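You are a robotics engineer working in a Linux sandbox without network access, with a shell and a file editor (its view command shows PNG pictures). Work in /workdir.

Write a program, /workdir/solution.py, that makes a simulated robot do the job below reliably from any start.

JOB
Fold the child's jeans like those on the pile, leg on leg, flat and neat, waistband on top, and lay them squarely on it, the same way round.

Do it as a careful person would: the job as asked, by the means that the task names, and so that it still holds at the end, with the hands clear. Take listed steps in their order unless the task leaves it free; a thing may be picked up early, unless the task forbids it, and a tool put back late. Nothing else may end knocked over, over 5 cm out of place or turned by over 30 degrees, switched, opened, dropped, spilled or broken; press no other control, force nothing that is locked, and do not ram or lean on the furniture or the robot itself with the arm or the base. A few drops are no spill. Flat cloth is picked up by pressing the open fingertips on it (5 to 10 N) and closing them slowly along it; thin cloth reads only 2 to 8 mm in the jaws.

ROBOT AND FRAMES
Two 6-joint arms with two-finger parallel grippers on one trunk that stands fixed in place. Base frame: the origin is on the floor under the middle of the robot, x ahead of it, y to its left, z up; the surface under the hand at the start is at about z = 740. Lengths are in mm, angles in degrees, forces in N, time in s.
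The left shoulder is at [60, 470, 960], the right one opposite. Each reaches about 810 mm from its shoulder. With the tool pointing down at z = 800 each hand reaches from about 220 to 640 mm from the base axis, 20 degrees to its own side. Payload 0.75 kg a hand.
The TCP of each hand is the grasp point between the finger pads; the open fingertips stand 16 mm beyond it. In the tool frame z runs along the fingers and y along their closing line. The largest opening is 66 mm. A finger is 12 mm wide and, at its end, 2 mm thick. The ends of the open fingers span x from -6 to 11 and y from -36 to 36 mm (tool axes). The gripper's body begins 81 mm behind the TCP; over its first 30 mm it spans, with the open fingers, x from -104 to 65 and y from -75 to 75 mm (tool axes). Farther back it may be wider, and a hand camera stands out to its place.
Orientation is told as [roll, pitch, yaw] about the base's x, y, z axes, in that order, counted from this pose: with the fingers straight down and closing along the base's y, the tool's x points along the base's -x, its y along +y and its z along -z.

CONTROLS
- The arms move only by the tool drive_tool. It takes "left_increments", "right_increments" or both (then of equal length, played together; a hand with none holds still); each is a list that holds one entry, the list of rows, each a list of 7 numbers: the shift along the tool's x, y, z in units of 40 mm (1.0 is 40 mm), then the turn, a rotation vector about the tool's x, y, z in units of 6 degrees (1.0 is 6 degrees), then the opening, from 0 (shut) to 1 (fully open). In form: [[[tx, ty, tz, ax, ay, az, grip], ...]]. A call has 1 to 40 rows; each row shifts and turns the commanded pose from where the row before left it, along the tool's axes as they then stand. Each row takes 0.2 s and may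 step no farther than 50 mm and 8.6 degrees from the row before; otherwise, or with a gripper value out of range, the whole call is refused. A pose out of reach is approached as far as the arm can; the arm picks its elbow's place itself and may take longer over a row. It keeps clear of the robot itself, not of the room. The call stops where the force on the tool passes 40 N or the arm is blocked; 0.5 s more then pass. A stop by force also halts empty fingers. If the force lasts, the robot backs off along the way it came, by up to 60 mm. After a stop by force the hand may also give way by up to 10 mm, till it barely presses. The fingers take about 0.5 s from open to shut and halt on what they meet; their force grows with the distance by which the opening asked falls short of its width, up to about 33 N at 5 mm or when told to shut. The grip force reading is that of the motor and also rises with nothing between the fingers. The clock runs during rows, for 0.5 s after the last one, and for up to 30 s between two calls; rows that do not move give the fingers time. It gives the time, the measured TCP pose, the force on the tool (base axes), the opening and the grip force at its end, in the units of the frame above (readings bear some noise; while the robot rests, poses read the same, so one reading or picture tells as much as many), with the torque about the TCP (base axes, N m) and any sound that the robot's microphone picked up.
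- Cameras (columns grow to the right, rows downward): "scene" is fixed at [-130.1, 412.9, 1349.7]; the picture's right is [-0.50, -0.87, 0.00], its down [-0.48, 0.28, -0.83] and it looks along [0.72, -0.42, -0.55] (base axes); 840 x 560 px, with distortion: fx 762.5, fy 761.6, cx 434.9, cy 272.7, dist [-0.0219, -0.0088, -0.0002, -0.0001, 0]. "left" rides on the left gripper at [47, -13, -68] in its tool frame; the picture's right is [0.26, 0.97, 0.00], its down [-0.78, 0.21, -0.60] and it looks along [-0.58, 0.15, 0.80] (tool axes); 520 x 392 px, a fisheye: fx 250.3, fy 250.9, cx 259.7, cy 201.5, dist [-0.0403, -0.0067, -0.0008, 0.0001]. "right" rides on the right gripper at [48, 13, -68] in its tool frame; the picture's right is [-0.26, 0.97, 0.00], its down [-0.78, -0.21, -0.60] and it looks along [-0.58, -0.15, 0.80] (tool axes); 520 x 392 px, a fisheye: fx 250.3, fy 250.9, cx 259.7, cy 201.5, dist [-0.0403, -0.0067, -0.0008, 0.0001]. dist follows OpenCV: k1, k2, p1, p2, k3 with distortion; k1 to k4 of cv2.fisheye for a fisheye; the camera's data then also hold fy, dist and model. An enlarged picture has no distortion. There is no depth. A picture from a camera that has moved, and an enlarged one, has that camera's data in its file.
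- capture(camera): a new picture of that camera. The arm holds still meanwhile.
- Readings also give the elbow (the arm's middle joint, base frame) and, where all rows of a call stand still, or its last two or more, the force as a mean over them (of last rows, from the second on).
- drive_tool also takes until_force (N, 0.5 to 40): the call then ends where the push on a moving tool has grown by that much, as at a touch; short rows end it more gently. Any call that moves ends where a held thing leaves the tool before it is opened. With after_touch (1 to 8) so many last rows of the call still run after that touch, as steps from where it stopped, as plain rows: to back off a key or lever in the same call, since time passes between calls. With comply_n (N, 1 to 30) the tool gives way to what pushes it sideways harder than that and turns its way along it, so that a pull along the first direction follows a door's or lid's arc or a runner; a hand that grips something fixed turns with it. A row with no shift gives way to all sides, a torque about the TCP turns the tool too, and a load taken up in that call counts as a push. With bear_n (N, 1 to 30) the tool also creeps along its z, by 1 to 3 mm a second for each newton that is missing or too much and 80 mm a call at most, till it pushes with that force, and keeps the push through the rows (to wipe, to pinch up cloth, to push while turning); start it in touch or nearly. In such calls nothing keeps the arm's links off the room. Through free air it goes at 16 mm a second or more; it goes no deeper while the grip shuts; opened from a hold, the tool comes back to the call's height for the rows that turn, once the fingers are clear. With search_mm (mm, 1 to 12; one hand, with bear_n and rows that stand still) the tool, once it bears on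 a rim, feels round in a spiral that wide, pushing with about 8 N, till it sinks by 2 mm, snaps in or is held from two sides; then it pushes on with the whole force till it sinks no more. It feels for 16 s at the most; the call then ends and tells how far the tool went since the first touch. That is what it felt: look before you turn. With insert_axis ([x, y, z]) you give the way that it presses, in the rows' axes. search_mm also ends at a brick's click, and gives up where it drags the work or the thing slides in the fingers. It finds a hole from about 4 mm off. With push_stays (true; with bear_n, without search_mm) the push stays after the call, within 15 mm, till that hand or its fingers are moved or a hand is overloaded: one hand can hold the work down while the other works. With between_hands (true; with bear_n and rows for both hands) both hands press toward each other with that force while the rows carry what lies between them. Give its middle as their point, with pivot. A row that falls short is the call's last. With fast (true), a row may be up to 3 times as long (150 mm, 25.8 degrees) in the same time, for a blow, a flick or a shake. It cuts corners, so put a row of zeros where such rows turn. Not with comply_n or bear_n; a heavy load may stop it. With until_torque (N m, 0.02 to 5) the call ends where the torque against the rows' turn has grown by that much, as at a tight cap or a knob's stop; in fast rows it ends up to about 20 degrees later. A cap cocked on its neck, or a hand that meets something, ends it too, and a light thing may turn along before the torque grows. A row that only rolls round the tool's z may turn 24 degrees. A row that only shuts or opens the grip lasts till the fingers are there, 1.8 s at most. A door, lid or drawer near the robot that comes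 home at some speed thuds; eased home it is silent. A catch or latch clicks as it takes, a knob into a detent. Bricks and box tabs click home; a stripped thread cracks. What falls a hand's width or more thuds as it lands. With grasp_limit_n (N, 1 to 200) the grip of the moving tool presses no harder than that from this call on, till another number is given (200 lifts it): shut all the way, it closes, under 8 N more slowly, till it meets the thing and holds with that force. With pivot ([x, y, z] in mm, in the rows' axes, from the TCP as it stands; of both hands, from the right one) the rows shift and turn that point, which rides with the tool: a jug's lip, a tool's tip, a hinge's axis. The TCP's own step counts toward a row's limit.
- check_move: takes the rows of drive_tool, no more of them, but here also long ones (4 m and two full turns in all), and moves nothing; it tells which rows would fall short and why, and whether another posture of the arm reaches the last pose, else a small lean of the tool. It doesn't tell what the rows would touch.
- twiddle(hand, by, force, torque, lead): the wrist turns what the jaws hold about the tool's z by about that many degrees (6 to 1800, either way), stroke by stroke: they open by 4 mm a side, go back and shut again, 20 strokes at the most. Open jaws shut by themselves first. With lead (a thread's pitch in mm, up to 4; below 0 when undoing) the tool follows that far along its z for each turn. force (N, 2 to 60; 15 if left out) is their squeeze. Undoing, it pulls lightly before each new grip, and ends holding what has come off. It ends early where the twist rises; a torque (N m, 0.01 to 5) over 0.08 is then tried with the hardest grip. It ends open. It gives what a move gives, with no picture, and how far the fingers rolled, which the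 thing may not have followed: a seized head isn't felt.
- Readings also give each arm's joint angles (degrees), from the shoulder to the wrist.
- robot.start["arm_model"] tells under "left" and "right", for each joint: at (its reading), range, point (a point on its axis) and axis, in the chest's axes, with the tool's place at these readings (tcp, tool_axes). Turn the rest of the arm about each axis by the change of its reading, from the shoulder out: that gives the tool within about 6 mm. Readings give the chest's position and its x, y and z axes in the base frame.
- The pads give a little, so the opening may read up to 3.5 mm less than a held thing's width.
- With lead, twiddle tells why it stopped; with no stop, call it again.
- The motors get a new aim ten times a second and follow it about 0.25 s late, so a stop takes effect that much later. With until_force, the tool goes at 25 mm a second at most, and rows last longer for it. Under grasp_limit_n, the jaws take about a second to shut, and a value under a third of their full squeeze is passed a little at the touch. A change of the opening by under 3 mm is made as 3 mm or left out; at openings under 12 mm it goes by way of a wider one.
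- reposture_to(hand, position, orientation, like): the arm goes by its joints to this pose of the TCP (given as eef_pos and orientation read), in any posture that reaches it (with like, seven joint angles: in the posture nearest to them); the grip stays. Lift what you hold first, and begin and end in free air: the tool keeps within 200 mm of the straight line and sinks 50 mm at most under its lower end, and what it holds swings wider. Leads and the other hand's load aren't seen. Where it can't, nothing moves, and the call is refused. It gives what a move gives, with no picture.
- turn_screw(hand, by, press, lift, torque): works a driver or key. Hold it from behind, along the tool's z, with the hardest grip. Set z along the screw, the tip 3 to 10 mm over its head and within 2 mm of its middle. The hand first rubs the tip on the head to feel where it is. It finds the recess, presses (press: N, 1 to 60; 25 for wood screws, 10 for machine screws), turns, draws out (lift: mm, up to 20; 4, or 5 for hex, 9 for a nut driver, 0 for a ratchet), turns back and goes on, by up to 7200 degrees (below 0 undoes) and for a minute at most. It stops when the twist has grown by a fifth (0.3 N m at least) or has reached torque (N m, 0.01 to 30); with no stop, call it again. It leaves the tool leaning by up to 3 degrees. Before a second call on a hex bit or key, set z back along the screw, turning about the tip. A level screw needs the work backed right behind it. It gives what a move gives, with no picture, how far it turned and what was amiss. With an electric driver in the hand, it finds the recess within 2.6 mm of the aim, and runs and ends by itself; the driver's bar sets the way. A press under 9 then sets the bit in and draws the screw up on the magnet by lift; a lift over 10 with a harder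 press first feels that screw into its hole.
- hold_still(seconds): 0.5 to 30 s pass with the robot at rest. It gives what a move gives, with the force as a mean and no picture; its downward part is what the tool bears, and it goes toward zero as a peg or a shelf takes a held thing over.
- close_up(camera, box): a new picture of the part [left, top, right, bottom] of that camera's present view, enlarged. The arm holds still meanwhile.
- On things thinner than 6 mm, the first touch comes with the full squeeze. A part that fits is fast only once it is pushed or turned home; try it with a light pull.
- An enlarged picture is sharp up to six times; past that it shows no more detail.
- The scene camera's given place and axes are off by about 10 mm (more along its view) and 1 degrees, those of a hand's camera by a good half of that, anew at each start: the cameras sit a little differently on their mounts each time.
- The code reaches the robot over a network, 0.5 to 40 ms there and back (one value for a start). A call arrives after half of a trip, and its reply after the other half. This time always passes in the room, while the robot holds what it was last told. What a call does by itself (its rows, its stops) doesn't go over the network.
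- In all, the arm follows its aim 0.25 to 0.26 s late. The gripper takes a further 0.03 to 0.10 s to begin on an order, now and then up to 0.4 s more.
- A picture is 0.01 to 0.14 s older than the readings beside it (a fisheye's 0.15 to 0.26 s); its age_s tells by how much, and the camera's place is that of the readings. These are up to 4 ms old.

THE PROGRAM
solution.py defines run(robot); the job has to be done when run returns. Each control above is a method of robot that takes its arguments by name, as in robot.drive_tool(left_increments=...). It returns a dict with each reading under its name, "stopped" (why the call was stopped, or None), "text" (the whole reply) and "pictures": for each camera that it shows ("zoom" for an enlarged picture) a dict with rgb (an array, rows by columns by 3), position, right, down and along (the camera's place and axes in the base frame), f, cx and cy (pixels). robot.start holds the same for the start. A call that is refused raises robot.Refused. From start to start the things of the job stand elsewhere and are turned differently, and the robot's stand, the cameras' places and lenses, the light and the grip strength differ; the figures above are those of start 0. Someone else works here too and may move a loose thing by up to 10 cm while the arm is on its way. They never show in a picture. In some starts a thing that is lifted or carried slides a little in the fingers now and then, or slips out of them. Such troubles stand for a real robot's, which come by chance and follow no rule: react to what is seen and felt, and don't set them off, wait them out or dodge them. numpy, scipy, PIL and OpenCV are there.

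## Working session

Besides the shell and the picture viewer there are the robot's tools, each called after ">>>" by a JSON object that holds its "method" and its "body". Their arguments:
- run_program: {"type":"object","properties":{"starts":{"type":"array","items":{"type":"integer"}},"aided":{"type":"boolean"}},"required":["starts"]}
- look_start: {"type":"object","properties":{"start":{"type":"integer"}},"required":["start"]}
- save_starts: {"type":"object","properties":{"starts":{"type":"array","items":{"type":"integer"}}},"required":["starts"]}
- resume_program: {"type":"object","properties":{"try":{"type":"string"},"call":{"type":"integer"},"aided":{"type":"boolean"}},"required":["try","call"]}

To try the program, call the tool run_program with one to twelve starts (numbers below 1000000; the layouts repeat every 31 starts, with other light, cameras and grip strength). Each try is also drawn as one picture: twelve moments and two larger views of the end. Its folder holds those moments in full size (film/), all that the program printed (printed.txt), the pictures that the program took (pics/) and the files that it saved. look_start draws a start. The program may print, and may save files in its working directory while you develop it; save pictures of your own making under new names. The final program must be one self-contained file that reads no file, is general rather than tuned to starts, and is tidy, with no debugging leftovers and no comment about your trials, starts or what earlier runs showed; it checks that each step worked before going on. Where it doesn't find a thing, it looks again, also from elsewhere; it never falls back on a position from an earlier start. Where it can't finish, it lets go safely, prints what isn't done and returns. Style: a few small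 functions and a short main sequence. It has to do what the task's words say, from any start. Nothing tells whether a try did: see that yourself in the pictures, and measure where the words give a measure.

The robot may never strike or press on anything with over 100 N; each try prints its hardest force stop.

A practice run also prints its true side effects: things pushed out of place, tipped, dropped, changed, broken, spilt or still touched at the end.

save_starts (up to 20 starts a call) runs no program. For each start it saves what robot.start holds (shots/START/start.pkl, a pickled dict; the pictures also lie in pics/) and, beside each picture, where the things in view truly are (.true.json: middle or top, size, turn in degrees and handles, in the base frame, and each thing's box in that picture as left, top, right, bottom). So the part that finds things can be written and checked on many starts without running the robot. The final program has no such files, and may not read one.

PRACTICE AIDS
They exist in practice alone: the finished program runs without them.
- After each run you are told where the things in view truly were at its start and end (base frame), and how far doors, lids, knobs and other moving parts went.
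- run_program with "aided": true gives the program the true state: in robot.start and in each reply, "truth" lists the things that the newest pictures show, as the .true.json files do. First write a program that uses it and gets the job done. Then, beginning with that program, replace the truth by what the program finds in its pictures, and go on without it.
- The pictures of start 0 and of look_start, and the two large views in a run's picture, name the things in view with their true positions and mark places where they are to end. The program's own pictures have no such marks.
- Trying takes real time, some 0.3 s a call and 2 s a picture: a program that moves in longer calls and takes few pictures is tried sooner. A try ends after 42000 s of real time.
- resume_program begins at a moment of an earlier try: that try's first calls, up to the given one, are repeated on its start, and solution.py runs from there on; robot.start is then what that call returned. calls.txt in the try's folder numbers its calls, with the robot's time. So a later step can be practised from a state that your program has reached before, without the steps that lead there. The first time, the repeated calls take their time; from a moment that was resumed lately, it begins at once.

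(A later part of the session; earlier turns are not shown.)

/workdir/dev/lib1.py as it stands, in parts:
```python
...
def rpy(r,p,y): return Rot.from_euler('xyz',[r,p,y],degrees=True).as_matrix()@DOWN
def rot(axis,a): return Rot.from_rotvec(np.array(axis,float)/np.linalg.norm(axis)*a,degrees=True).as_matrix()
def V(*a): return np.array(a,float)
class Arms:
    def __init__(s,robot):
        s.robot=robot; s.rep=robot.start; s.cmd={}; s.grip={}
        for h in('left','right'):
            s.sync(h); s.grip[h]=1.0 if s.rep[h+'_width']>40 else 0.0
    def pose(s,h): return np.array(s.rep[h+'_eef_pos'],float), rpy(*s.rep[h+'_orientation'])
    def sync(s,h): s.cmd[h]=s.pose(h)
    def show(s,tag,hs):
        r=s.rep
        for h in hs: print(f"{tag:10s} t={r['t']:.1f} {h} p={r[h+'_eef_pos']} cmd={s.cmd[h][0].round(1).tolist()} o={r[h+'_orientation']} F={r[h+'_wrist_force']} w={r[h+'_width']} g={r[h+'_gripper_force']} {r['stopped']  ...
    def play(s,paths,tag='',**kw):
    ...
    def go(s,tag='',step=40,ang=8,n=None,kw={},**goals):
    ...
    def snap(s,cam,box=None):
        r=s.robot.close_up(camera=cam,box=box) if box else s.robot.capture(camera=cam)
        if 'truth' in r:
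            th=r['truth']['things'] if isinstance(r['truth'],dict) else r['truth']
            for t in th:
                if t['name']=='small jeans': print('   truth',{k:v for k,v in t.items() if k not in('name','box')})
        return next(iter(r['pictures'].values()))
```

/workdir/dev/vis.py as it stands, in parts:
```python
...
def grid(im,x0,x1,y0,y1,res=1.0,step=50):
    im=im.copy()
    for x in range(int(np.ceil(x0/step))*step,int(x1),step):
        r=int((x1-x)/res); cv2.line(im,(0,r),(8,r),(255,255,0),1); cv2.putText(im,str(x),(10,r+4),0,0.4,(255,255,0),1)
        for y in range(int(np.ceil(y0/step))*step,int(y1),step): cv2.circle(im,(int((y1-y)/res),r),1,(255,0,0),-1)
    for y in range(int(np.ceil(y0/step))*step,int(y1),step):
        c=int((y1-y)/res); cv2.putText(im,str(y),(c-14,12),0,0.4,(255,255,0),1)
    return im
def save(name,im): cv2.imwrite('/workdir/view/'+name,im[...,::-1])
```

View /workdir/view/a.png

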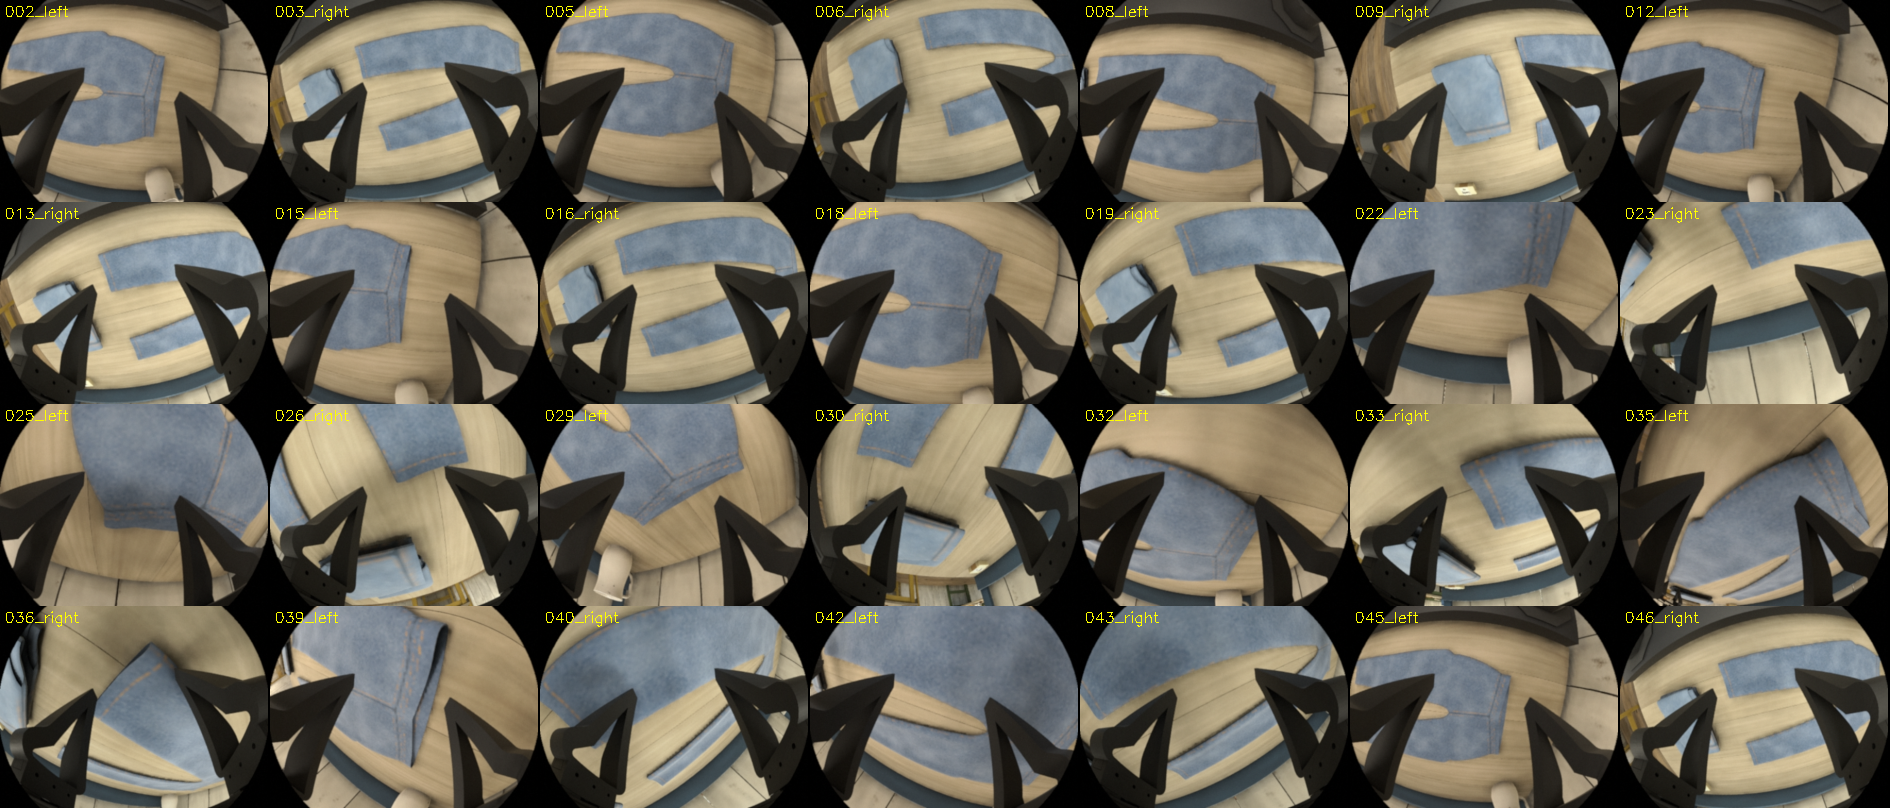

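```bash
cd /workdir; python3 -c "
import pickle
L=pickle.load(open('runs/007_start0/log.pkl','rb'))
for e in L[:10]:
    h=e['h'];r=e['rep'];print(h,e['cmd'][0],r[h+'_eef_pos'],r[h+'_orientation'],r[h+'_joint angles'])
    if h=='right': print('   ',[l for l in r['text'].split('\n') if not l.startswith(('left_','right_','chest','t:'))],[k for k in r if not k.startswith(('left_','right_'))])
s=pickle.load(open('shots/31/start.pkl','rb')); print(s['arm_model']['right'])
"
```

```text
left [ 400.  330. 1040.] [398.9, 330.4, 1039.7] [0.1, 24.4, -0.2] [18.4, 17.0, 0.0, 74.5, 7.9, 111.7, 19.6]
right [ 400. -100. 1040.] [386.6, -84.0, 1032.4] [0.6, 17.8, 0.1] [44.7, 51.4, 0.0, 14.6, 15.9, 125.4, 52.6]
    ['right hand out of reach, approached as far as the arm can: row 4 (row 4: joint 5 at its end (1 is at the shoulder); short by 23.0 mm and 6.0 degrees)', "left joints allow a turn about the tool's z of: [190.0, -150.0]", "right joints allow a turn about the tool's z of: [120.0, -220.0]"] ['stopped', 'text', 't', 'right hand out of reach, approached as far as the arm can', "left joints allow a turn about the tool's z of", "right joints allow a turn about the tool's z of", 'chest position', 'chest axes']
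left [ 480.  230. 1020.] [470.2, 245.5, 1022.6] [0.2, 24.7, 0.1] [24.5, 43.9, 0.0, 32.8, 12.1, 125.5, 29.6]
right [ 480. -200. 1020.] [467.2, -183.0, 1019.2] [0.5, 18.6, 0.0] [31.2, 50.1, 0.0, 20.1, 12.2, 125.1, 36.9]
    ['left hand out of reach, approached as far as the arm can: row 4 (row 4: joint 5 at its end (1 is at the shoulder); short by 20.0 mm and 0.0 degrees)', "left joints allow a turn about the tool's z of: [200.0, -140.0]", "right joints allow a turn about the tool's z of: [130.0, -210.0]"] ['stopped', 'text', 't', 'left hand out of reach, approached as far as the arm can', "left joints allow a turn about the tool's z of", "right joints allow a turn about the tool's z of", 'chest position', 'chest axes']
left [ 380.  200. 1040.] [370.8, 215.6, 1030.7] [1.0, 30.9, 0.7] [31.8, 26.4, 0.0, 63.7, 16.9, 116.2, 36.2]
right [ 400. -350. 1040.] [388.7, -333.3, 1023.7] [0.2, 25.1, -0.1] [18.2, 15.3, 0.0, 80.3, 8.3, 108.2, 19.2]
    ["left joints allow a turn about the tool's z of: [210.0, -130.0]", "right joints allow a turn about the tool's z of: [150.0, -190.0]"] ['stopped', 'text', 't', "left joints allow a turn about the tool's z of", "right joints allow a turn about the tool's z of", 'chest position', 'chest axes']
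left [ 330.  380. 1000.] [319.1, 393.3, 998.0] [-0.2, 15.8, 0.1] [13.6, -5.2, 0.0, 109.5, 3.9, 91.1, 13.2]
right [ 330. -150. 1000.] [320.1, -137.7, 986.6] [0.4, 8.9, 0.2] [48.7, 17.0, 0.0, 81.8, 6.9, 87.0, 47.7]
    ["left joints allow a turn about the tool's z of: [180.0, -160.0]", "right joints allow a turn about the tool's z of: [120.0, -220.0]"] ['stopped', 'text', 't', "left joints allow a turn about the tool's z of", "right joints allow a turn about the tool's z of", 'chest position', 'chest axes']
left [470. 400. 980.] [426.0, 410.5, 986.4] [-0.1, 26.6, 0.1] [7.4, 21.2, 0.0, 79.0, 3.6, 106.2, 7.7]
right [470. -60. 980.] [410.2, -77.7, 983.5] [0.6, 17.5, 0.3] [43.6, 57.0, 0.0, 13.4, 14.5, 121.3, 49.6]
    ['right hand out of reach, approached as far as the arm can: row 4 (row 4: the arm is stretched; short by 31.0 mm and 3.0 degrees)', "left joints allow a turn about the tool's z of: [180.0, -160.0]", "right joints allow a turn about the tool's z of: [120.0, -220.0]"] ['stopped', 'text', 't', 'right hand out of reach, approached as far as the arm can', "left joints allow a turn about the tool's z of", "right joints allow a turn about the tool's z of", 'chest position', 'chest axes']
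{'at': [57.7, 45.98, 0.0, 34.3, 0.01, 100.66, 57.59], 'range': [[-175.0, 175.0], [-104.0, 70.0], [0.0, 0.0], [2.0, 178.0], [-175.0, 175.0], [-105.0, 126.0], [-175.0, 175.0]], 'point': [[60.0, -470.0, -48.1], [60.0, -470.0, 0.0], [60.0, -470.0, 0.0], [197.4, -252.7, 165.6], [302.7, -86.0, 199.4], [355.4, -2.7, 216.3], [354.4, -4.1, 111.5]], 'axis': [[0.0, 0.0, 1.0], [-0.8453, 0.5343, 0.0], [0.0, 0.0, 0.0], [-0.8453, 0.5343, 0.0], [0.5266, 0.8332, 0.1687], [-0.8453, 0.5343, 0.0002], [-0.009, -0.0138, -0.9999]], 'slides': [False, False, False, False, False, False, False], 'tcp': [353.6, -5.5, 16.5], 'tool_axes': [[-1.0, -0.0012, 0.0082], [-0.0013, 0.9999, -0.0138], [-0.0082, -0.0138, -0.9999]]}
```

```bash
cd /workdir
cat > /tmp/a.py <<'E'
import sys,os; sys.path.insert(0,'/workdir/dev')
from vis import *
rows=[];ims=[]
for i in sorted(map(int,os.listdir('/workdir/shots'))):
    s=pickle.load(open(f'/workdir/shots/{i}/start.pkl','rb'))
    for c in('left','right'):
        im=cv2.GaussianBlur(s['pictures'][c]['rgb'].astype(np.float32),(0,0),1)+4
        q=np.log(im[...,2]/im[...,0]); L=im.mean(-1)
        yy,xx=np.mgrid[:392,:520]; m=(np.hypot(xx-260,yy-200)<220)&(yy<250)&(L>60)
        v=q[m]; lo,hi=np.percentile(v,[20,90])
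        for _ in range(5): t=(lo+hi)/2; lo,hi=np.median(v[v<t]),np.median(v[v>=t])
        f=(slice(230,250),slice(160,172)) if c=='right' else (slice(230,250),slice(350,360))
        rows.append((i,c,lo,hi,np.median(L[m][v<t]),np.median(L[m][v>=t]),np.median(q[f]),np.median(L[f])))
        if c=='right': ims.append(cv2.resize(s['pictures'][c]['rgb'],(260,196),interpolation=cv2.INTER_AREA))
a=np.array([r[2:] for r in rows]); print('wood q, denim q, wood L, denim L, finger q, finger L'); print(np.percentile(a,[0,5,50,95,100],axis=0).round(2))
save('a.png',np.vstack([np.hstack(ims[r:r+7]) for r in range(0,28,7)]))
E
python3 /tmp/a.py
```

```text
wood q, denim q, wood L, denim L, finger q, finger L
[[-5.1000e-01  6.0000e-02  1.0560e+02  9.0460e+01 -4.6000e-01  1.1460e+01]
 [-4.4000e-01  1.1000e-01  1.2080e+02  1.0471e+02 -3.4000e-01  1.5680e+01]
 [-3.4000e-01  2.0000e-01  1.4228e+02  1.2209e+02 -2.1000e-01  3.1040e+01]
 [-2.4000e-01  3.0000e-01  1.7256e+02  1.4688e+02 -8.0000e-02  1.0682e+02]
 [-2.1000e-01  3.3000e-01  1.8882e+02  1.6043e+02 -5.0000e-02  1.4687e+02]]
```

View /workdir/view/a.png

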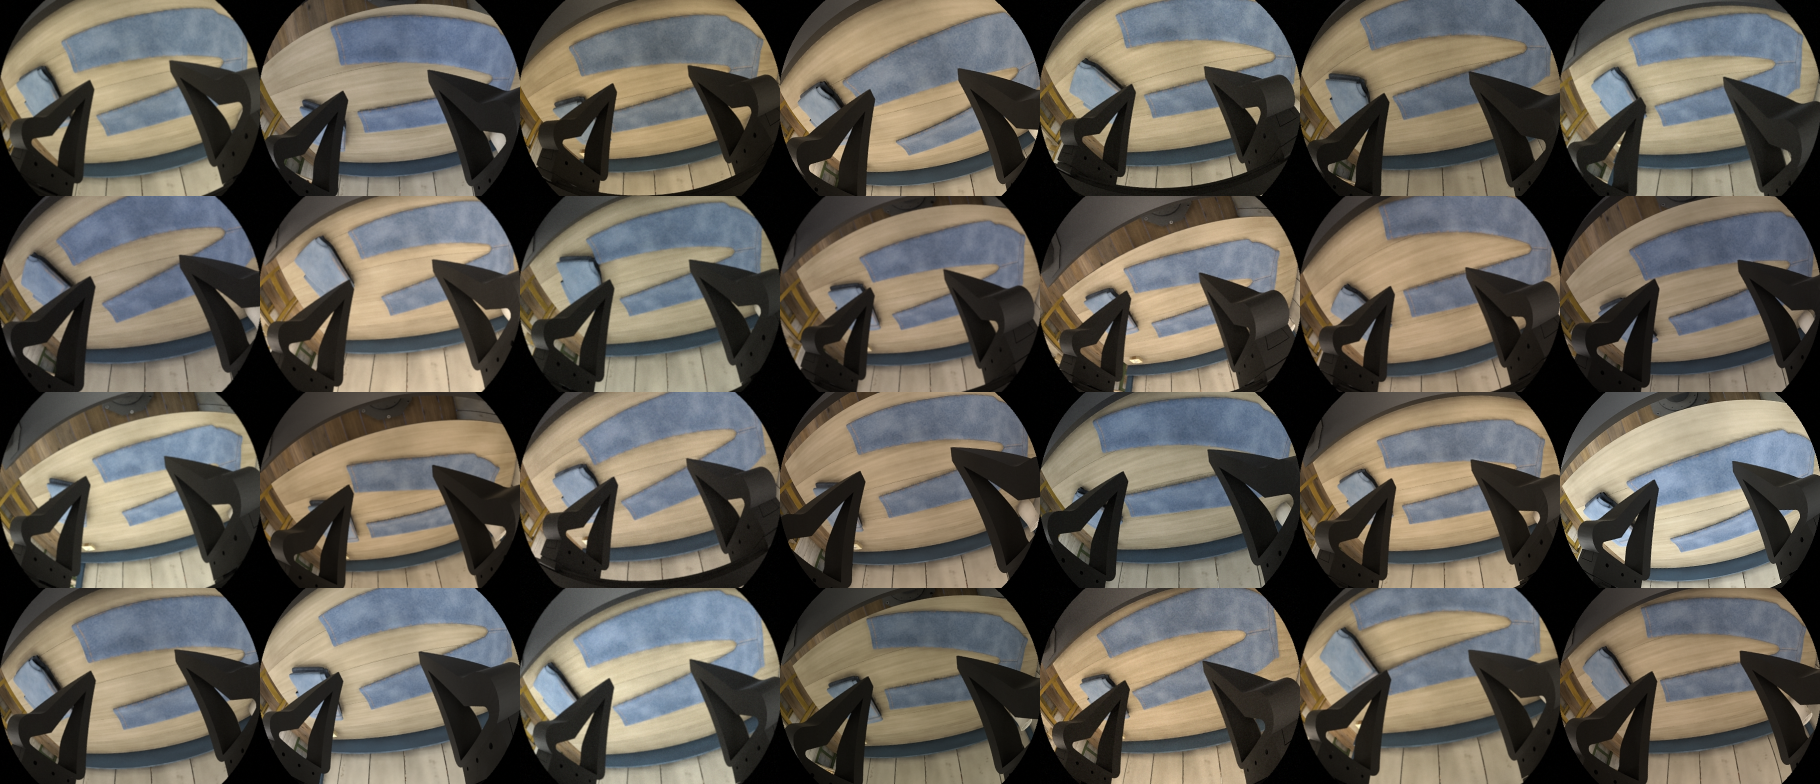

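```bash
cd /workdir; python3 - <<'E'
s=open('dev/lib1.py').read()
s=s.replace('''for h in hs: print(f"{tag:10s} t={r['t']:.1f} {h} p={r[h+'_eef_pos']} cmd={s.cmd[h][0].round(1).tolist()} o={r[h+'_orientation']} F={r[h+'_wrist_force']} w={r[h+'_width']} g={r[h+'_gripper_force']} {r['stopped'] or ''}",flush=True)''',
'''for h in hs: log(f"{tag:8s} t={r['t']:.1f} {h[0]} p={r[h+'_eef_pos']} cmd={s.cmd[h][0].round().astype(int).tolist()} o={r[h+'_orientation']} F={r[h+'_wrist_force']} w={r[h+'_width']} {r['stopped'] or ''}")
        for l in r['text'].split('\\n'):
            if not l.startswith(('left_','right_','chest','t:','left joints','right joints')): log('   !!',l)''')
s=s.replace("if t['name']=='small jeans': print('   truth',{k:v for k,v in t.items() if k not in('name','box')})","if t['name']=='small jeans' and t['own_corners']!=s.seen: s.seen=t['own_corners']; log('   truth',{k:v for k,v in t.items() if k not in('name','box')})")
s=s.replace("s.cmd={}; s.grip={}","s.cmd={}; s.grip={}; s.seen=None")
s=s.replace("class Arms:",'''def log(*a):
    with open('log.txt','a') as f: print(*a,file=f)
SH={'left':V(60,470,960),'right':V(60,-470,960)}
Z=V(0,0,1)
def tool(close,lean=0,tilt=0):
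    "close: azimuth of the tool y axis (deg); lean: about the closing line (+ points to -x_tool side = ahead); tilt: about tool x"
    return rot(Z,close-90)@rpy(0,-lean,0)@rot([1,0,0],tilt)
def span(h,p,R): return np.linalg.norm(p-200*R[:,2]-SH[h])
def tcp(tip,R): return tip-16*R[:,2]
def truth(rep,name):
    th=rep['truth']['things'] if isinstance(rep['truth'],dict) else rep['truth']
    return [t for t in th if t['name']==name]
class Arms:''')
s+='''    def settle(s,tag='settle',**goals):
        "goals: hand=target position; one correction of the friction lag"
        return s.go(tag,**{h:(s.cmd[h][0]+np.clip(p-s.pose(h)[0],-25,25),) for h,p in goals.items()})
'''
open('dev/lib1.py','w').write(s)
E
cat > dev/e4.py <<'E'
VAR={340.5:dict(l=(90,138),r=(600,172)),342.5:dict(l=(150,160),r=(560,172)),336.2:dict(l=(25,112),r=(619,172)),
     339.4:dict(l=(90,130),r=(600,172),lv=1),456.2:dict(l=(90,138),r=(600,172),deep=30),441.3:dict(l=(60,122),r=(590,160),rel=35)}
def run(robot):
    A=Arms(robot); c=VAR[robot.start['left_eef_pos'][0]]; log(c)
    K=np.array(truth(robot.start,'small jeans')[0]['own_corners'])[:,:2]
    O=(K[2]+K[3])/2; U=(K[0]+K[1])/2-O; U/=np.linalg.norm(U); W=V(-U[1],U[0])
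    P=lambda u,v,z:V(*(O+u*U+v*W),740+z)
    az=np.degrees(np.arctan2(-U[1],-U[0]))
    G={'left':c['l'],'right':c['r']}; R={}
    for h,(u,v) in G.items():
        for lean in range(0,50,2):
            R[h]=tool(az,lean)
            if span(h,tcp(P(u,v,0),R[h]),R[h])<580: break
        log(h,'lean',lean)
    if c.get('lv'): R['left']=tool(az-90,0)
    at=lambda z:{h:tcp(P(*G[h],z),R[h]) for h in G}
    A.go('over',**{h:(p,R[h]) for h,p in at(90).items()})
    A.go('hover',step=20,**{h:(p,) for h,p in at(25).items()})
    A.settle(**at(25)); A.snap('left'); A.snap('right')
    d=25+c.get('deep',16)
    A.go('press',step=12,**{h:(A.cmd[h][0]-d*Z,) for h in G})
    A.go('close',n=5,**{h:(A.cmd[h][0]-0.5*Z,None,0.0) for h in G})
    A.snap('left'); A.snap('right')
    paths={}; N=18
    for h,(u,v) in G.items():
        H=0.9*v if h=='left' else 120
        R1=tool(az,c.get('rel',15))
        if h=='left' and c.get('lv'): R1=rot(V(*U,0),30)@R[h]
        sl=Slerp([0,1],Rot.from_matrix([R[h],R1])); paths[h]=[]
        for i in range(1,N+1):
            s=i/N; Rs=sl(s).as_matrix(); z=H*np.sin(np.pi*s)+12*s+8*(1-s)
            paths[h].append((tcp(P(u,v*np.cos(np.pi*s)+3*s,z),Rs),Rs,0.0))
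    A.play({h:p[:9] for h,p in paths.items()},'arc1'); A.snap('scene')
    A.play({h:p[9:] for h,p in paths.items()},'arc2'); A.snap('scene'); A.snap('left'); A.snap('right')
    A.go('open',n=2,**{h:(A.cmd[h][0]+1*Z,None,0.5) for h in G})
    A.go('up',step=30,**{h:(A.cmd[h][0]+90*Z-20*V(*W,0),) for h in G})
    A.go('view',left=[(V(340,290,1000),rpy(0,22,0),1.0),(None,)],right=[(V(320,-120,990),rpy(0,15,0),1.0),(None,)])
    A.snap('scene'); A.snap('left'); A.snap('right')
E
cat dev/lib1.py dev/e4.py > solution.py
```

```text
(no output)
```

>>> {"method": "run_program", "body": {"starts": [0,31,62,217,310,124], "aided": true}}

```text
start 0: the program crashed; ended at 9 s after 10 calls; force stops 0; side effects: wash jeans is still touched; picture: runs/008_start0/film.png
truly, at the start (base frame, mm): small jeans middle [449.0, 107.0, 744.0], its own corners (two of the hem, then the upper outer ends) [[270.0, -217.0, 749.0], [645.0, -207.0, 749.0], [568.0, 435.0, 748.0], [317.0, 428.0, 751.0]], the middle of its top edge [440.0, 432.0, 742.0], 100% lying open; folded jeans middle [424.0, -385.0, 779.0], turned -90.0 degrees; folded jeans middle [421.0, -388.0, 753.0], turned -93.0 degrees
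truly, at the end (base frame, mm): small jeans middle [459.0, 116.0, 744.0], its own corners (two of the hem, then the upper outer ends) [[267.0, -212.0, 749.0], [660.0, -188.0, 747.0], [586.0, 413.0, 745.0], [334.0, 431.0, 751.0]], the middle of its top edge [458.0, 431.0, 742.0], 100% lying open; pitcher middle [753.0, 510.0, 825.0], turned -99.0 degrees; folded jeans middle [424.0, -385.0, 779.0], turned -90.0 degrees; folded jeans middle [421.0, -388.0, 753.0], turned -93.0 degrees; soap bar middle [762.0, -510.0, 754.0], turned -88.0 degrees
Traceback (most recent call last):
  File "solution.py", line 101, in run
    A.play({h:p[:9] for h,p in paths.items()},'arc1'); A.snap('scene')
    ~~~~~~^^^^^^^^^^^^^^^^^^^^^^^^^^^^^^^^^^^^^^^^^^^
  File "solution.py", line 43, in play
    s.rep=s.robot.drive_tool(**args,**kw)
          ~~~~~~~~~~~~~~~~~~^^^^^^^^^^^^^
Refused: row 1 steps farther than a row can; nothing moved

start 31: the program crashed; ended at 19 s after 10 calls; force stops 0; side effects: wash jeans is still touched; picture: runs/008_start31/film.png
truly, at the start (base frame, mm): small jeans middle [449.0, 107.0, 744.0], its own corners (two of the hem, then the upper outer ends) [[270.0, -217.0, 749.0], [645.0, -207.0, 749.0], [568.0, 435.0, 748.0], [317.0, 428.0, 751.0]], the middle of its top edge [440.0, 432.0, 742.0], 100% lying open; folded jeans middle [424.0, -385.0, 779.0], turned -90.0 degrees
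truly, at the end (base frame, mm): small jeans middle [459.0, 114.0, 744.0], its own corners (two of the hem, then the upper outer ends) [[267.0, -216.0, 749.0], [660.0, -175.0, 749.0], [591.0, 406.0, 745.0], [339.0, 427.0, 751.0]], the middle of its top edge [463.0, 420.0, 742.0], 97% lying open; pitcher middle [753.0, 510.0, 825.0], turned -99.0 degrees; folded jeans middle [424.0, -385.0, 779.0], turned -90.0 degrees; folded jeans middle [421.0, -388.0, 753.0], turned -93.0 degrees; soap bar middle [762.0, -510.0, 754.0], turned -88.0 degrees
Traceback (most recent call last):
  File "solution.py", line 101, in run
    A.play({h:p[:9] for h,p in paths.items()},'arc1'); A.snap('scene')
    ~~~~~~^^^^^^^^^^^^^^^^^^^^^^^^^^^^^^^^^^^^^^^^^^^
  File "solution.py", line 43, in play
    s.rep=s.robot.drive_tool(**args,**kw)
          ~~~~~~~~~~~~~~~~~~^^^^^^^^^^^^^
Refused: row 1 steps farther than a row can; nothing moved

start 62: the program ran to its end; ended at 25 s after 21 calls; force stops 1, the hardest at 40 N; side effects: none; picture: runs/008_start62/film.png
truly, at the start (base frame, mm): small jeans middle [449.0, 107.0, 744.0], its own corners (two of the hem, then the upper outer ends) [[270.0, -217.0, 749.0], [645.0, -207.0, 749.0], [568.0, 435.0, 748.0], [317.0, 428.0, 751.0]], the middle of its top edge [441.0, 432.0, 742.0], 100% lying open; folded jeans middle [424.0, -385.0, 779.0], turned -90.0 degrees; folded jeans middle [421.0, -388.0, 753.0], turned -93.0 degrees
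truly, at the end (base frame, mm): small jeans middle [333.0, 117.0, 750.0], its own corners (two of the hem, then the upper outer ends) [[269.0, -204.0, 748.0], [304.0, -202.0, 770.0], [356.0, 417.0, 770.0], [336.0, 439.0, 748.0]], the middle of its top edge [367.0, 433.0, 764.0], 50% lying open; folded jeans middle [424.0, -385.0, 779.0], turned -90.0 degrees; folded jeans middle [421.0, -388.0, 753.0], turned -93.0 degrees

start 217: the program crashed; ended at 9 s after 10 calls; force stops 0; side effects: wash jeans is still touched; picture: runs/008_start217/film.png
truly, at the start (base frame, mm): small jeans middle [449.0, 107.0, 744.0], its own corners (two of the hem, then the upper outer ends) [[270.0, -217.0, 749.0], [645.0, -207.0, 749.0], [568.0, 435.0, 748.0], [317.0, 428.0, 751.0]], the middle of its top edge [441.0, 432.0, 742.0], 100% lying open; folded jeans middle [424.0, -385.0, 779.0], turned -90.0 degrees; folded jeans middle [421.0, -388.0, 753.0], turned -93.0 degrees
truly, at the end (base frame, mm): small jeans middle [459.0, 108.0, 744.0], its own corners (two of the hem, then the upper outer ends) [[264.0, -210.0, 749.0], [655.0, -196.0, 748.0], [594.0, 428.0, 747.0], [342.0, 432.0, 751.0]], the middle of its top edge [466.0, 431.0, 742.0], 100% lying open; folded jeans middle [424.0, -385.0, 779.0], turned -90.0 degrees; folded jeans middle [421.0, -388.0, 753.0], turned -93.0 degrees; soap bar middle [762.0, -510.0, 754.0], turned -88.0 degrees
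Traceback (most recent call last):
  File "solution.py", line 101, in run
    A.play({h:p[:9] for h,p in paths.items()},'arc1'); A.snap('scene')
    ~~~~~~^^^^^^^^^^^^^^^^^^^^^^^^^^^^^^^^^^^^^^^^^^^
  File "solution.py", line 43, in play
    s.rep=s.robot.drive_tool(**args,**kw)
          ~~~~~~~~~~~~~~~~~~^^^^^^^^^^^^^
Refused: row 1 steps farther than a row can; nothing moved

start 310: the program crashed; ended at 14 s after 10 calls; force stops 0; side effects: wash jeans is still touched; picture: runs/008_start310/film.png
truly, at the start (base frame, mm): small jeans middle [449.0, 107.0, 744.0], its own corners (two of the hem, then the upper outer ends) [[270.0, -217.0, 749.0], [645.0, -207.0, 749.0], [568.0, 435.0, 748.0], [317.0, 428.0, 751.0]], the middle of its top edge [441.0, 432.0, 742.0], 100% lying open; pitcher middle [753.0, 510.0, 825.0], turned -99.0 degrees; folded jeans middle [424.0, -385.0, 779.0], turned -90.0 degrees; folded jeans middle [421.0, -388.0, 753.0], turned -93.0 degrees
truly, at the end (base frame, mm): small jeans middle [466.0, 119.0, 744.0], its own corners (two of the hem, then the upper outer ends) [[266.0, -207.0, 749.0], [662.0, -180.0, 748.0], [595.0, 397.0, 756.0], [348.0, 434.0, 751.0]], the middle of its top edge [473.0, 430.0, 742.0], 98% lying open; folded jeans middle [424.0, -385.0, 779.0], turned -90.0 degrees; folded jeans middle [421.0, -388.0, 753.0], turned -93.0 degrees; soap bar middle [762.0, -510.0, 754.0], turned -88.0 degrees
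Traceback (most recent call last):
  File "solution.py", line 101, in run
    A.play({h:p[:9] for h,p in paths.items()},'arc1'); A.snap('scene')
    ~~~~~~^^^^^^^^^^^^^^^^^^^^^^^^^^^^^^^^^^^^^^^^^^^
  File "solution.py", line 43, in play
    s.rep=s.robot.drive_tool(**args,**kw)
          ~~~~~~~~~~~~~~~~~~^^^^^^^^^^^^^
Refused: row 1 steps farther than a row can; nothing moved

start 124: the program crashed; ended at 14 s after 10 calls; force stops 0; side effects: wash jeans is still touched; picture: runs/008_start124/film.png
truly, at the start (base frame, mm): small jeans middle [449.0, 107.0, 744.0], its own corners (two of the hem, then the upper outer ends) [[270.0, -217.0, 749.0], [645.0, -207.0, 749.0], [568.0, 435.0, 748.0], [317.0, 428.0, 751.0]], the middle of its top edge [440.0, 432.0, 742.0], 100% lying open; pitcher middle [753.0, 510.0, 825.0], turned -99.0 degrees; folded jeans middle [424.0, -385.0, 779.0], turned -90.0 degrees
truly, at the end (base frame, mm): small jeans middle [455.0, 111.0, 744.0], its own corners (two of the hem, then the upper outer ends) [[267.0, -214.0, 749.0], [652.0, -186.0, 748.0], [578.0, 407.0, 745.0], [328.0, 430.0, 751.0]], the middle of its top edge [453.0, 429.0, 742.0], 100% lying open; pitcher middle [753.0, 510.0, 825.0], turned -99.0 degrees; soap bar middle [762.0, -510.0, 754.0], turned -88.0 degrees
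Traceback (most recent call last):
  File "solution.py", line 101, in run
    A.play({h:p[:9] for h,p in paths.items()},'arc1'); A.snap('scene')
    ~~~~~~^^^^^^^^^^^^^^^^^^^^^^^^^^^^^^^^^^^^^^^^^^^
  File "solution.py", line 43, in play
    s.rep=s.robot.drive_tool(**args,**kw)
          ~~~~~~~~~~~~~~~~~~^^^^^^^^^^^^^
Refused: row 1 steps farther than a row can; nothing moved
```

```bash
cd /workdir; cat > dev/grid.py <<'E'
import sys,glob,cv2,numpy as np,os
# grid.py RUN idx,idx,.. [W] : one row per start, chosen pictures (index among the program's pictures)
run=sys.argv[1]; idx=[int(i) for i in sys.argv[2].split(',')]; W=int(sys.argv[3]) if len(sys.argv)>3 else 380; H=W*3//4; rows=[]
ds=sorted(glob.glob(f'/workdir/runs/{run}_*'),key=lambda d:int(''.join(c for c in d.split('start')[-1] if c.isdigit()) or 0))
if len(sys.argv)>4: ds=[d for d in ds if d.split('start')[-1] in sys.argv[4].split(',')]
for d in ds:
    fs=[f for f in sorted(glob.glob(d+'/pics/*.png')) if not os.path.basename(f).startswith('000')]; r=[]
    for i in idx:
        c=np.zeros((H,W,3),np.uint8)
        if -len(fs)<=i<len(fs):
            im=cv2.imread(fs[i]); s=min(W/im.shape[1],H/im.shape[0]); im=cv2.resize(im,None,fx=s,fy=s,interpolation=cv2.INTER_AREA)[:H,:W]
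            c[:im.shape[0],:im.shape[1]]=im; cv2.putText(c,d.split('start')[-1]+' '+os.path.basename(fs[i])[:-4],(4,14),0,0.45,(0,255,255),1)
        r.append(c)
    rows.append(np.hstack(r))
cv2.imwrite('/workdir/view/a.png',np.vstack(rows))
E
r=$(ls runs|tail -1|cut -c1-3); echo $r; cut -c1-200 runs/${r}_start0/log.txt | grep -v truth; grep -h -E 'close|!!' runs/${r}_*/log.txt | cut -c1-160;  python3 dev/grid.py $r 4,5,8,9,10 370
```

```text
008
{'l': (90, 138), 'r': (600, 172)}
left lean 0
right lean 22
over     t=2.4 l p=[581.4, 341.7, 846.6] cmd=[583, 345, 846] o=[0.0, 0.3, 1.4] F=[-9.3, 2.4, -0.1] w=65.9 
over     t=2.4 r p=[617.2, -164.0, 848.3] cmd=[622, -164, 845] o=[0.7, -21.3, 1.0] F=[-7.3, -5.2, 0.1] w=65.9 
hover    t=3.7 l p=[587.0, 341.9, 786.2] cmd=[583, 345, 781] o=[-0.1, -0.2, 1.5] F=[2.4, -0.2, 1.6] w=65.9 
hover    t=3.7 r p=[622.7, -161.6, 786.9] cmd=[622, -164, 780] o=[1.0, -22.0, 0.9] F=[-0.2, 0.9, 1.8] w=65.9 
settle   t=4.5 l p=[580.9, 344.6, 776.0] cmd=[578, 348, 776] o=[0.0, 0.3, 1.5] F=[4.0, -1.3, 1.5] w=65.9 
settle   t=4.5 r p=[622.5, -162.5, 780.8] cmd=[622, -167, 773] o=[1.1, -22.1, 1.1] F=[2.8, 2.2, 1.7] w=65.9 
press    t=5.9 l p=[585.2, 344.3, 758.0] cmd=[578, 348, 735] o=[-0.4, -1.3, 1.5] F=[-9.5, 1.7, 20.0] w=65.9 
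press    t=5.9 r p=[629.9, -159.9, 763.8] cmd=[622, -167, 732] o=[1.6, -24.1, 1.4] F=[-9.8, -4.8, 18.4] w=65.9 
close    t=8.5 l p=[589.5, 343.6, 758.4] cmd=[578, 348, 734] o=[-0.7, -2.4, 1.5] F=[-0.3, -1.0, 6.6] w=26.3 stopped in row 3 (left hand): the held thing left the tool; the commanded pose is now the me
close    t=8.5 r p=[634.7, -163.3, 762.8] cmd=[622, -167, 731] o=[1.4, -24.7, 1.1] F=[0.5, 0.9, 5.0] w=24.8 stopped in row 3 (left hand): the held thing left the tool; the commanded pose is now the me
   !! stopped in row 3 (left hand): the held thing left the tool; the commanded pose is now the measured one
close    t=8.5 l p=[589.5, 343.6, 758.4] cmd=[578, 348, 734] o=[-0.7, -2.4, 1.5] F=[-0.3, -1.0, 6.6] w=26.3 stopped in row 3 (left hand): the held thing left th
close    t=8.5 r p=[634.7, -163.3, 762.8] cmd=[622, -167, 731] o=[1.4, -24.7, 1.1] F=[0.5, 0.9, 5.0] w=24.8 stopped in row 3 (left hand): the held thing left th
   !! stopped in row 3 (left hand): the held thing left the tool; the commanded pose is now the measured one
close    t=13.8 l p=[575.1, 379.4, 758.6] cmd=[563, 377, 732] o=[-0.6, -2.6, 1.5] F=[-3.8, 3.2, 23.7] w=7.8 
close    t=13.8 r p=[622.7, -152.8, 761.0] cmd=[611, -158, 731] o=[1.9, -22.6, 0.5] F=[-0.4, -2.6, 18.7] w=4.3 
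close    t=8.6 l p=[581.8, 341.4, 759.0] cmd=[573, 345, 733] o=[2.2, -0.7, -88.5] F=[-0.1, -1.2, 6.2] w=40.3 stopped in row 2 (left hand): the held thing left t
close    t=8.6 r p=[631.5, -161.5, 763.4] cmd=[621, -169, 735] o=[1.9, -24.4, 1.0] F=[-2.7, -0.8, 5.9] w=40.3 stopped in row 2 (left hand): the held thing left 
   !! stopped in row 2 (left hand): the held thing left the tool; the commanded pose is now the measured one
close    t=18.4 l p=[612.6, 281.2, 758.2] cmd=[603, 287, 733] o=[-1.1, -1.9, 1.5] F=[-4.8, 1.2, 17.4] w=3.4 
close    t=18.4 r p=[634.2, -125.8, 762.3] cmd=[621, -130, 729] o=[2.1, -30.6, 0.4] F=[0.1, -1.8, 17.0] w=1.6 
close    t=13.8 l p=[597.5, 339.9, 757.9] cmd=[579, 346, 718] o=[-1.2, -4.2, 1.2] F=[-3.2, 0.7, 30.7] w=7.8 
close    t=13.8 r p=[641.0, -162.1, 761.2] cmd=[621, -167, 716] o=[2.6, -26.1, 0.2] F=[-0.2, -2.8, 22.2] w=3.4 
close    t=11.7 l p=[561.3, 400.2, 757.9] cmd=[553, 412, 733] o=[-1.3, -2.0, 1.1] F=[-1.1, 1.4, 4.6] w=38.3 stopped in row 2 (right hand): the force on the tool
close    t=11.7 r p=[628.9, -184.1, 760.6] cmd=[624, -187, 735] o=[1.3, -18.9, 0.0] F=[0.8, 1.6, 4.4] w=46.1 stopped in row 2 (right hand): the force on the too
   !! stops so far: 1, the hardest at 40 N
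   !! stopped in row 2 (right hand): the force on the tool passed its limit at 40 N (the readings are from after the stop); the commanded pose is now the measur
   !! stops so far: 1, the hardest at 40 N
   !! stops so far: 1, the hardest at 40 N
   !! stops so far: 1, the hardest at 40 N
   !! stops so far: 1, the hardest at 40 N
   !! stops so far: 1, the hardest at 40 N
```

View /workdir/view/a.png

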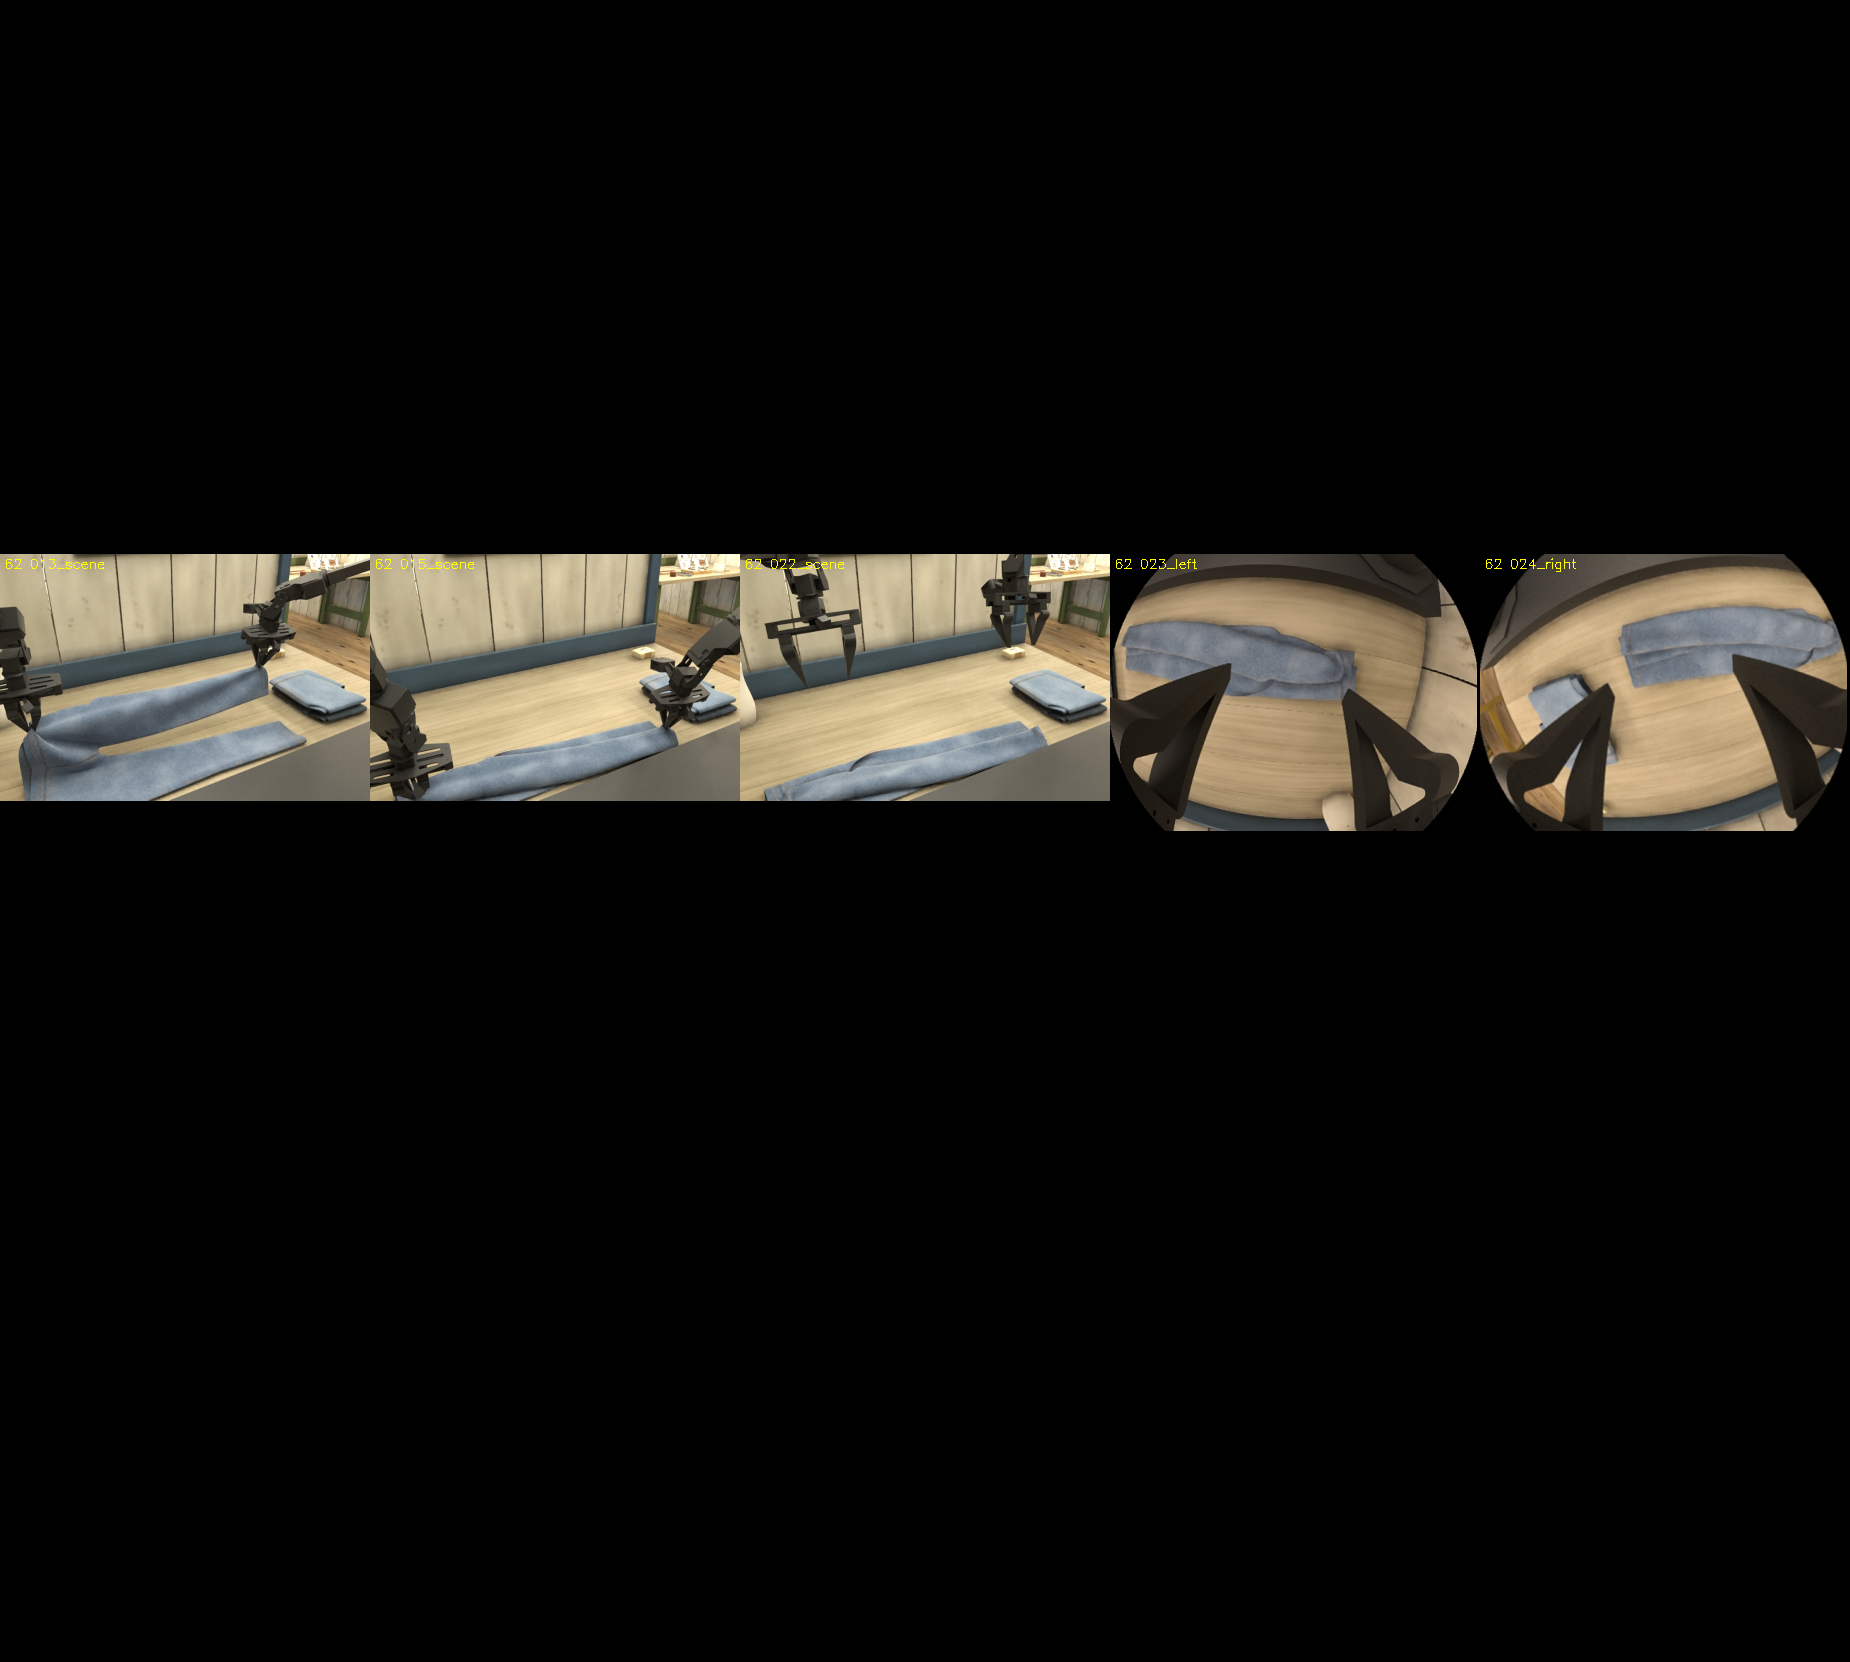

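```bash
cd /workdir; python3 - <<'E'
import cv2,glob,numpy as np
r=[]
for s,idx in (('31',(0,2,1,3)),('124',(0,2,1,3)),('310',(0,2,1,3))):
    fs=[f for f in sorted(glob.glob(f'runs/008_start{s}/pics/*.png')) if '/000' not in f]
    r.append(np.hstack([cv2.resize(cv2.imread(fs[i])[:330,30:490],None,fx=.8,fy=.8,interpolation=cv2.INTER_AREA) for i in idx]))
cv2.imwrite('view/a.png',np.vstack(r))
E
grep -v -E 'truth|stops so far' runs/008_start62/log.txt | cut -c1-150 | tail -14
```

```text
press    t=5.9 r p=[625.3, -181.8, 760.9] cmd=[624, -187, 735] o=[1.2, -18.4, 0.1] F=[-23.7, -9.7, 24.0] w=66.1 
close    t=11.7 l p=[561.3, 400.2, 757.9] cmd=[553, 412, 733] o=[-1.3, -2.0, 1.1] F=[-1.1, 1.4, 4.6] w=38.3 stopped in row 2 (right hand): the force o
close    t=11.7 r p=[628.9, -184.1, 760.6] cmd=[624, -187, 735] o=[1.3, -18.9, 0.0] F=[0.8, 1.6, 4.4] w=46.1 stopped in row 2 (right hand): the force 
   !! stopped in row 2 (right hand): the force on the tool passed its limit at 40 N (the readings are from after the stop); the commanded pose is now 
arc1     t=14.0 l p=[447.0, 398.7, 881.1] cmd=[442, 406, 867] o=[-1.1, -8.4, 1.0] F=[5.5, -3.1, -2.5] w=7.0 
arc1     t=14.0 r p=[456.7, -182.8, 901.6] cmd=[454, -187, 885] o=[0.5, -17.0, 0.6] F=[5.9, 7.0, -0.8] w=7.2 
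arc2     t=16.4 l p=[343.4, 396.1, 791.4] cmd=[330, 404, 767] o=[-1.4, -18.5, 1.5] F=[0.1, -3.0, 1.6] w=6.7 
arc2     t=16.4 r p=[292.5, -181.3, 797.0] cmd=[284, -191, 767] o=[2.2, -17.5, -0.1] F=[0.9, 3.7, 2.0] w=7.2 
open     t=22.3 l p=[340.8, 397.1, 789.5] cmd=[330, 404, 768] o=[-1.1, -17.9, 1.1] F=[-1.0, -0.2, 0.9] w=32.8 
open     t=22.3 r p=[291.5, -183.7, 793.9] cmd=[284, -191, 768] o=[1.5, -17.1, 0.2] F=[-0.2, 0.5, 1.2] w=33.3 
up       t=23.6 l p=[311.5, 400.9, 868.9] cmd=[310, 403, 858] o=[-0.5, -16.5, 1.2] F=[0.7, -0.2, -4.4] w=32.8 
up       t=23.6 r p=[267.3, -190.3, 871.7] cmd=[264, -192, 858] o=[0.0, -16.4, 0.5] F=[0.2, -0.6, -4.4] w=33.3 
view     t=25.4 l p=[337.8, 290.9, 1019.5] cmd=[340, 290, 1000] o=[-0.7, 19.3, -0.6] F=[-4.8, 3.5, -3.2] w=66.1 
view     t=25.4 r p=[318.6, -119.3, 1014.9] cmd=[320, -120, 990] o=[1.3, 12.7, -0.3] F=[-4.8, -5.6, -2.8] w=66.1 
```

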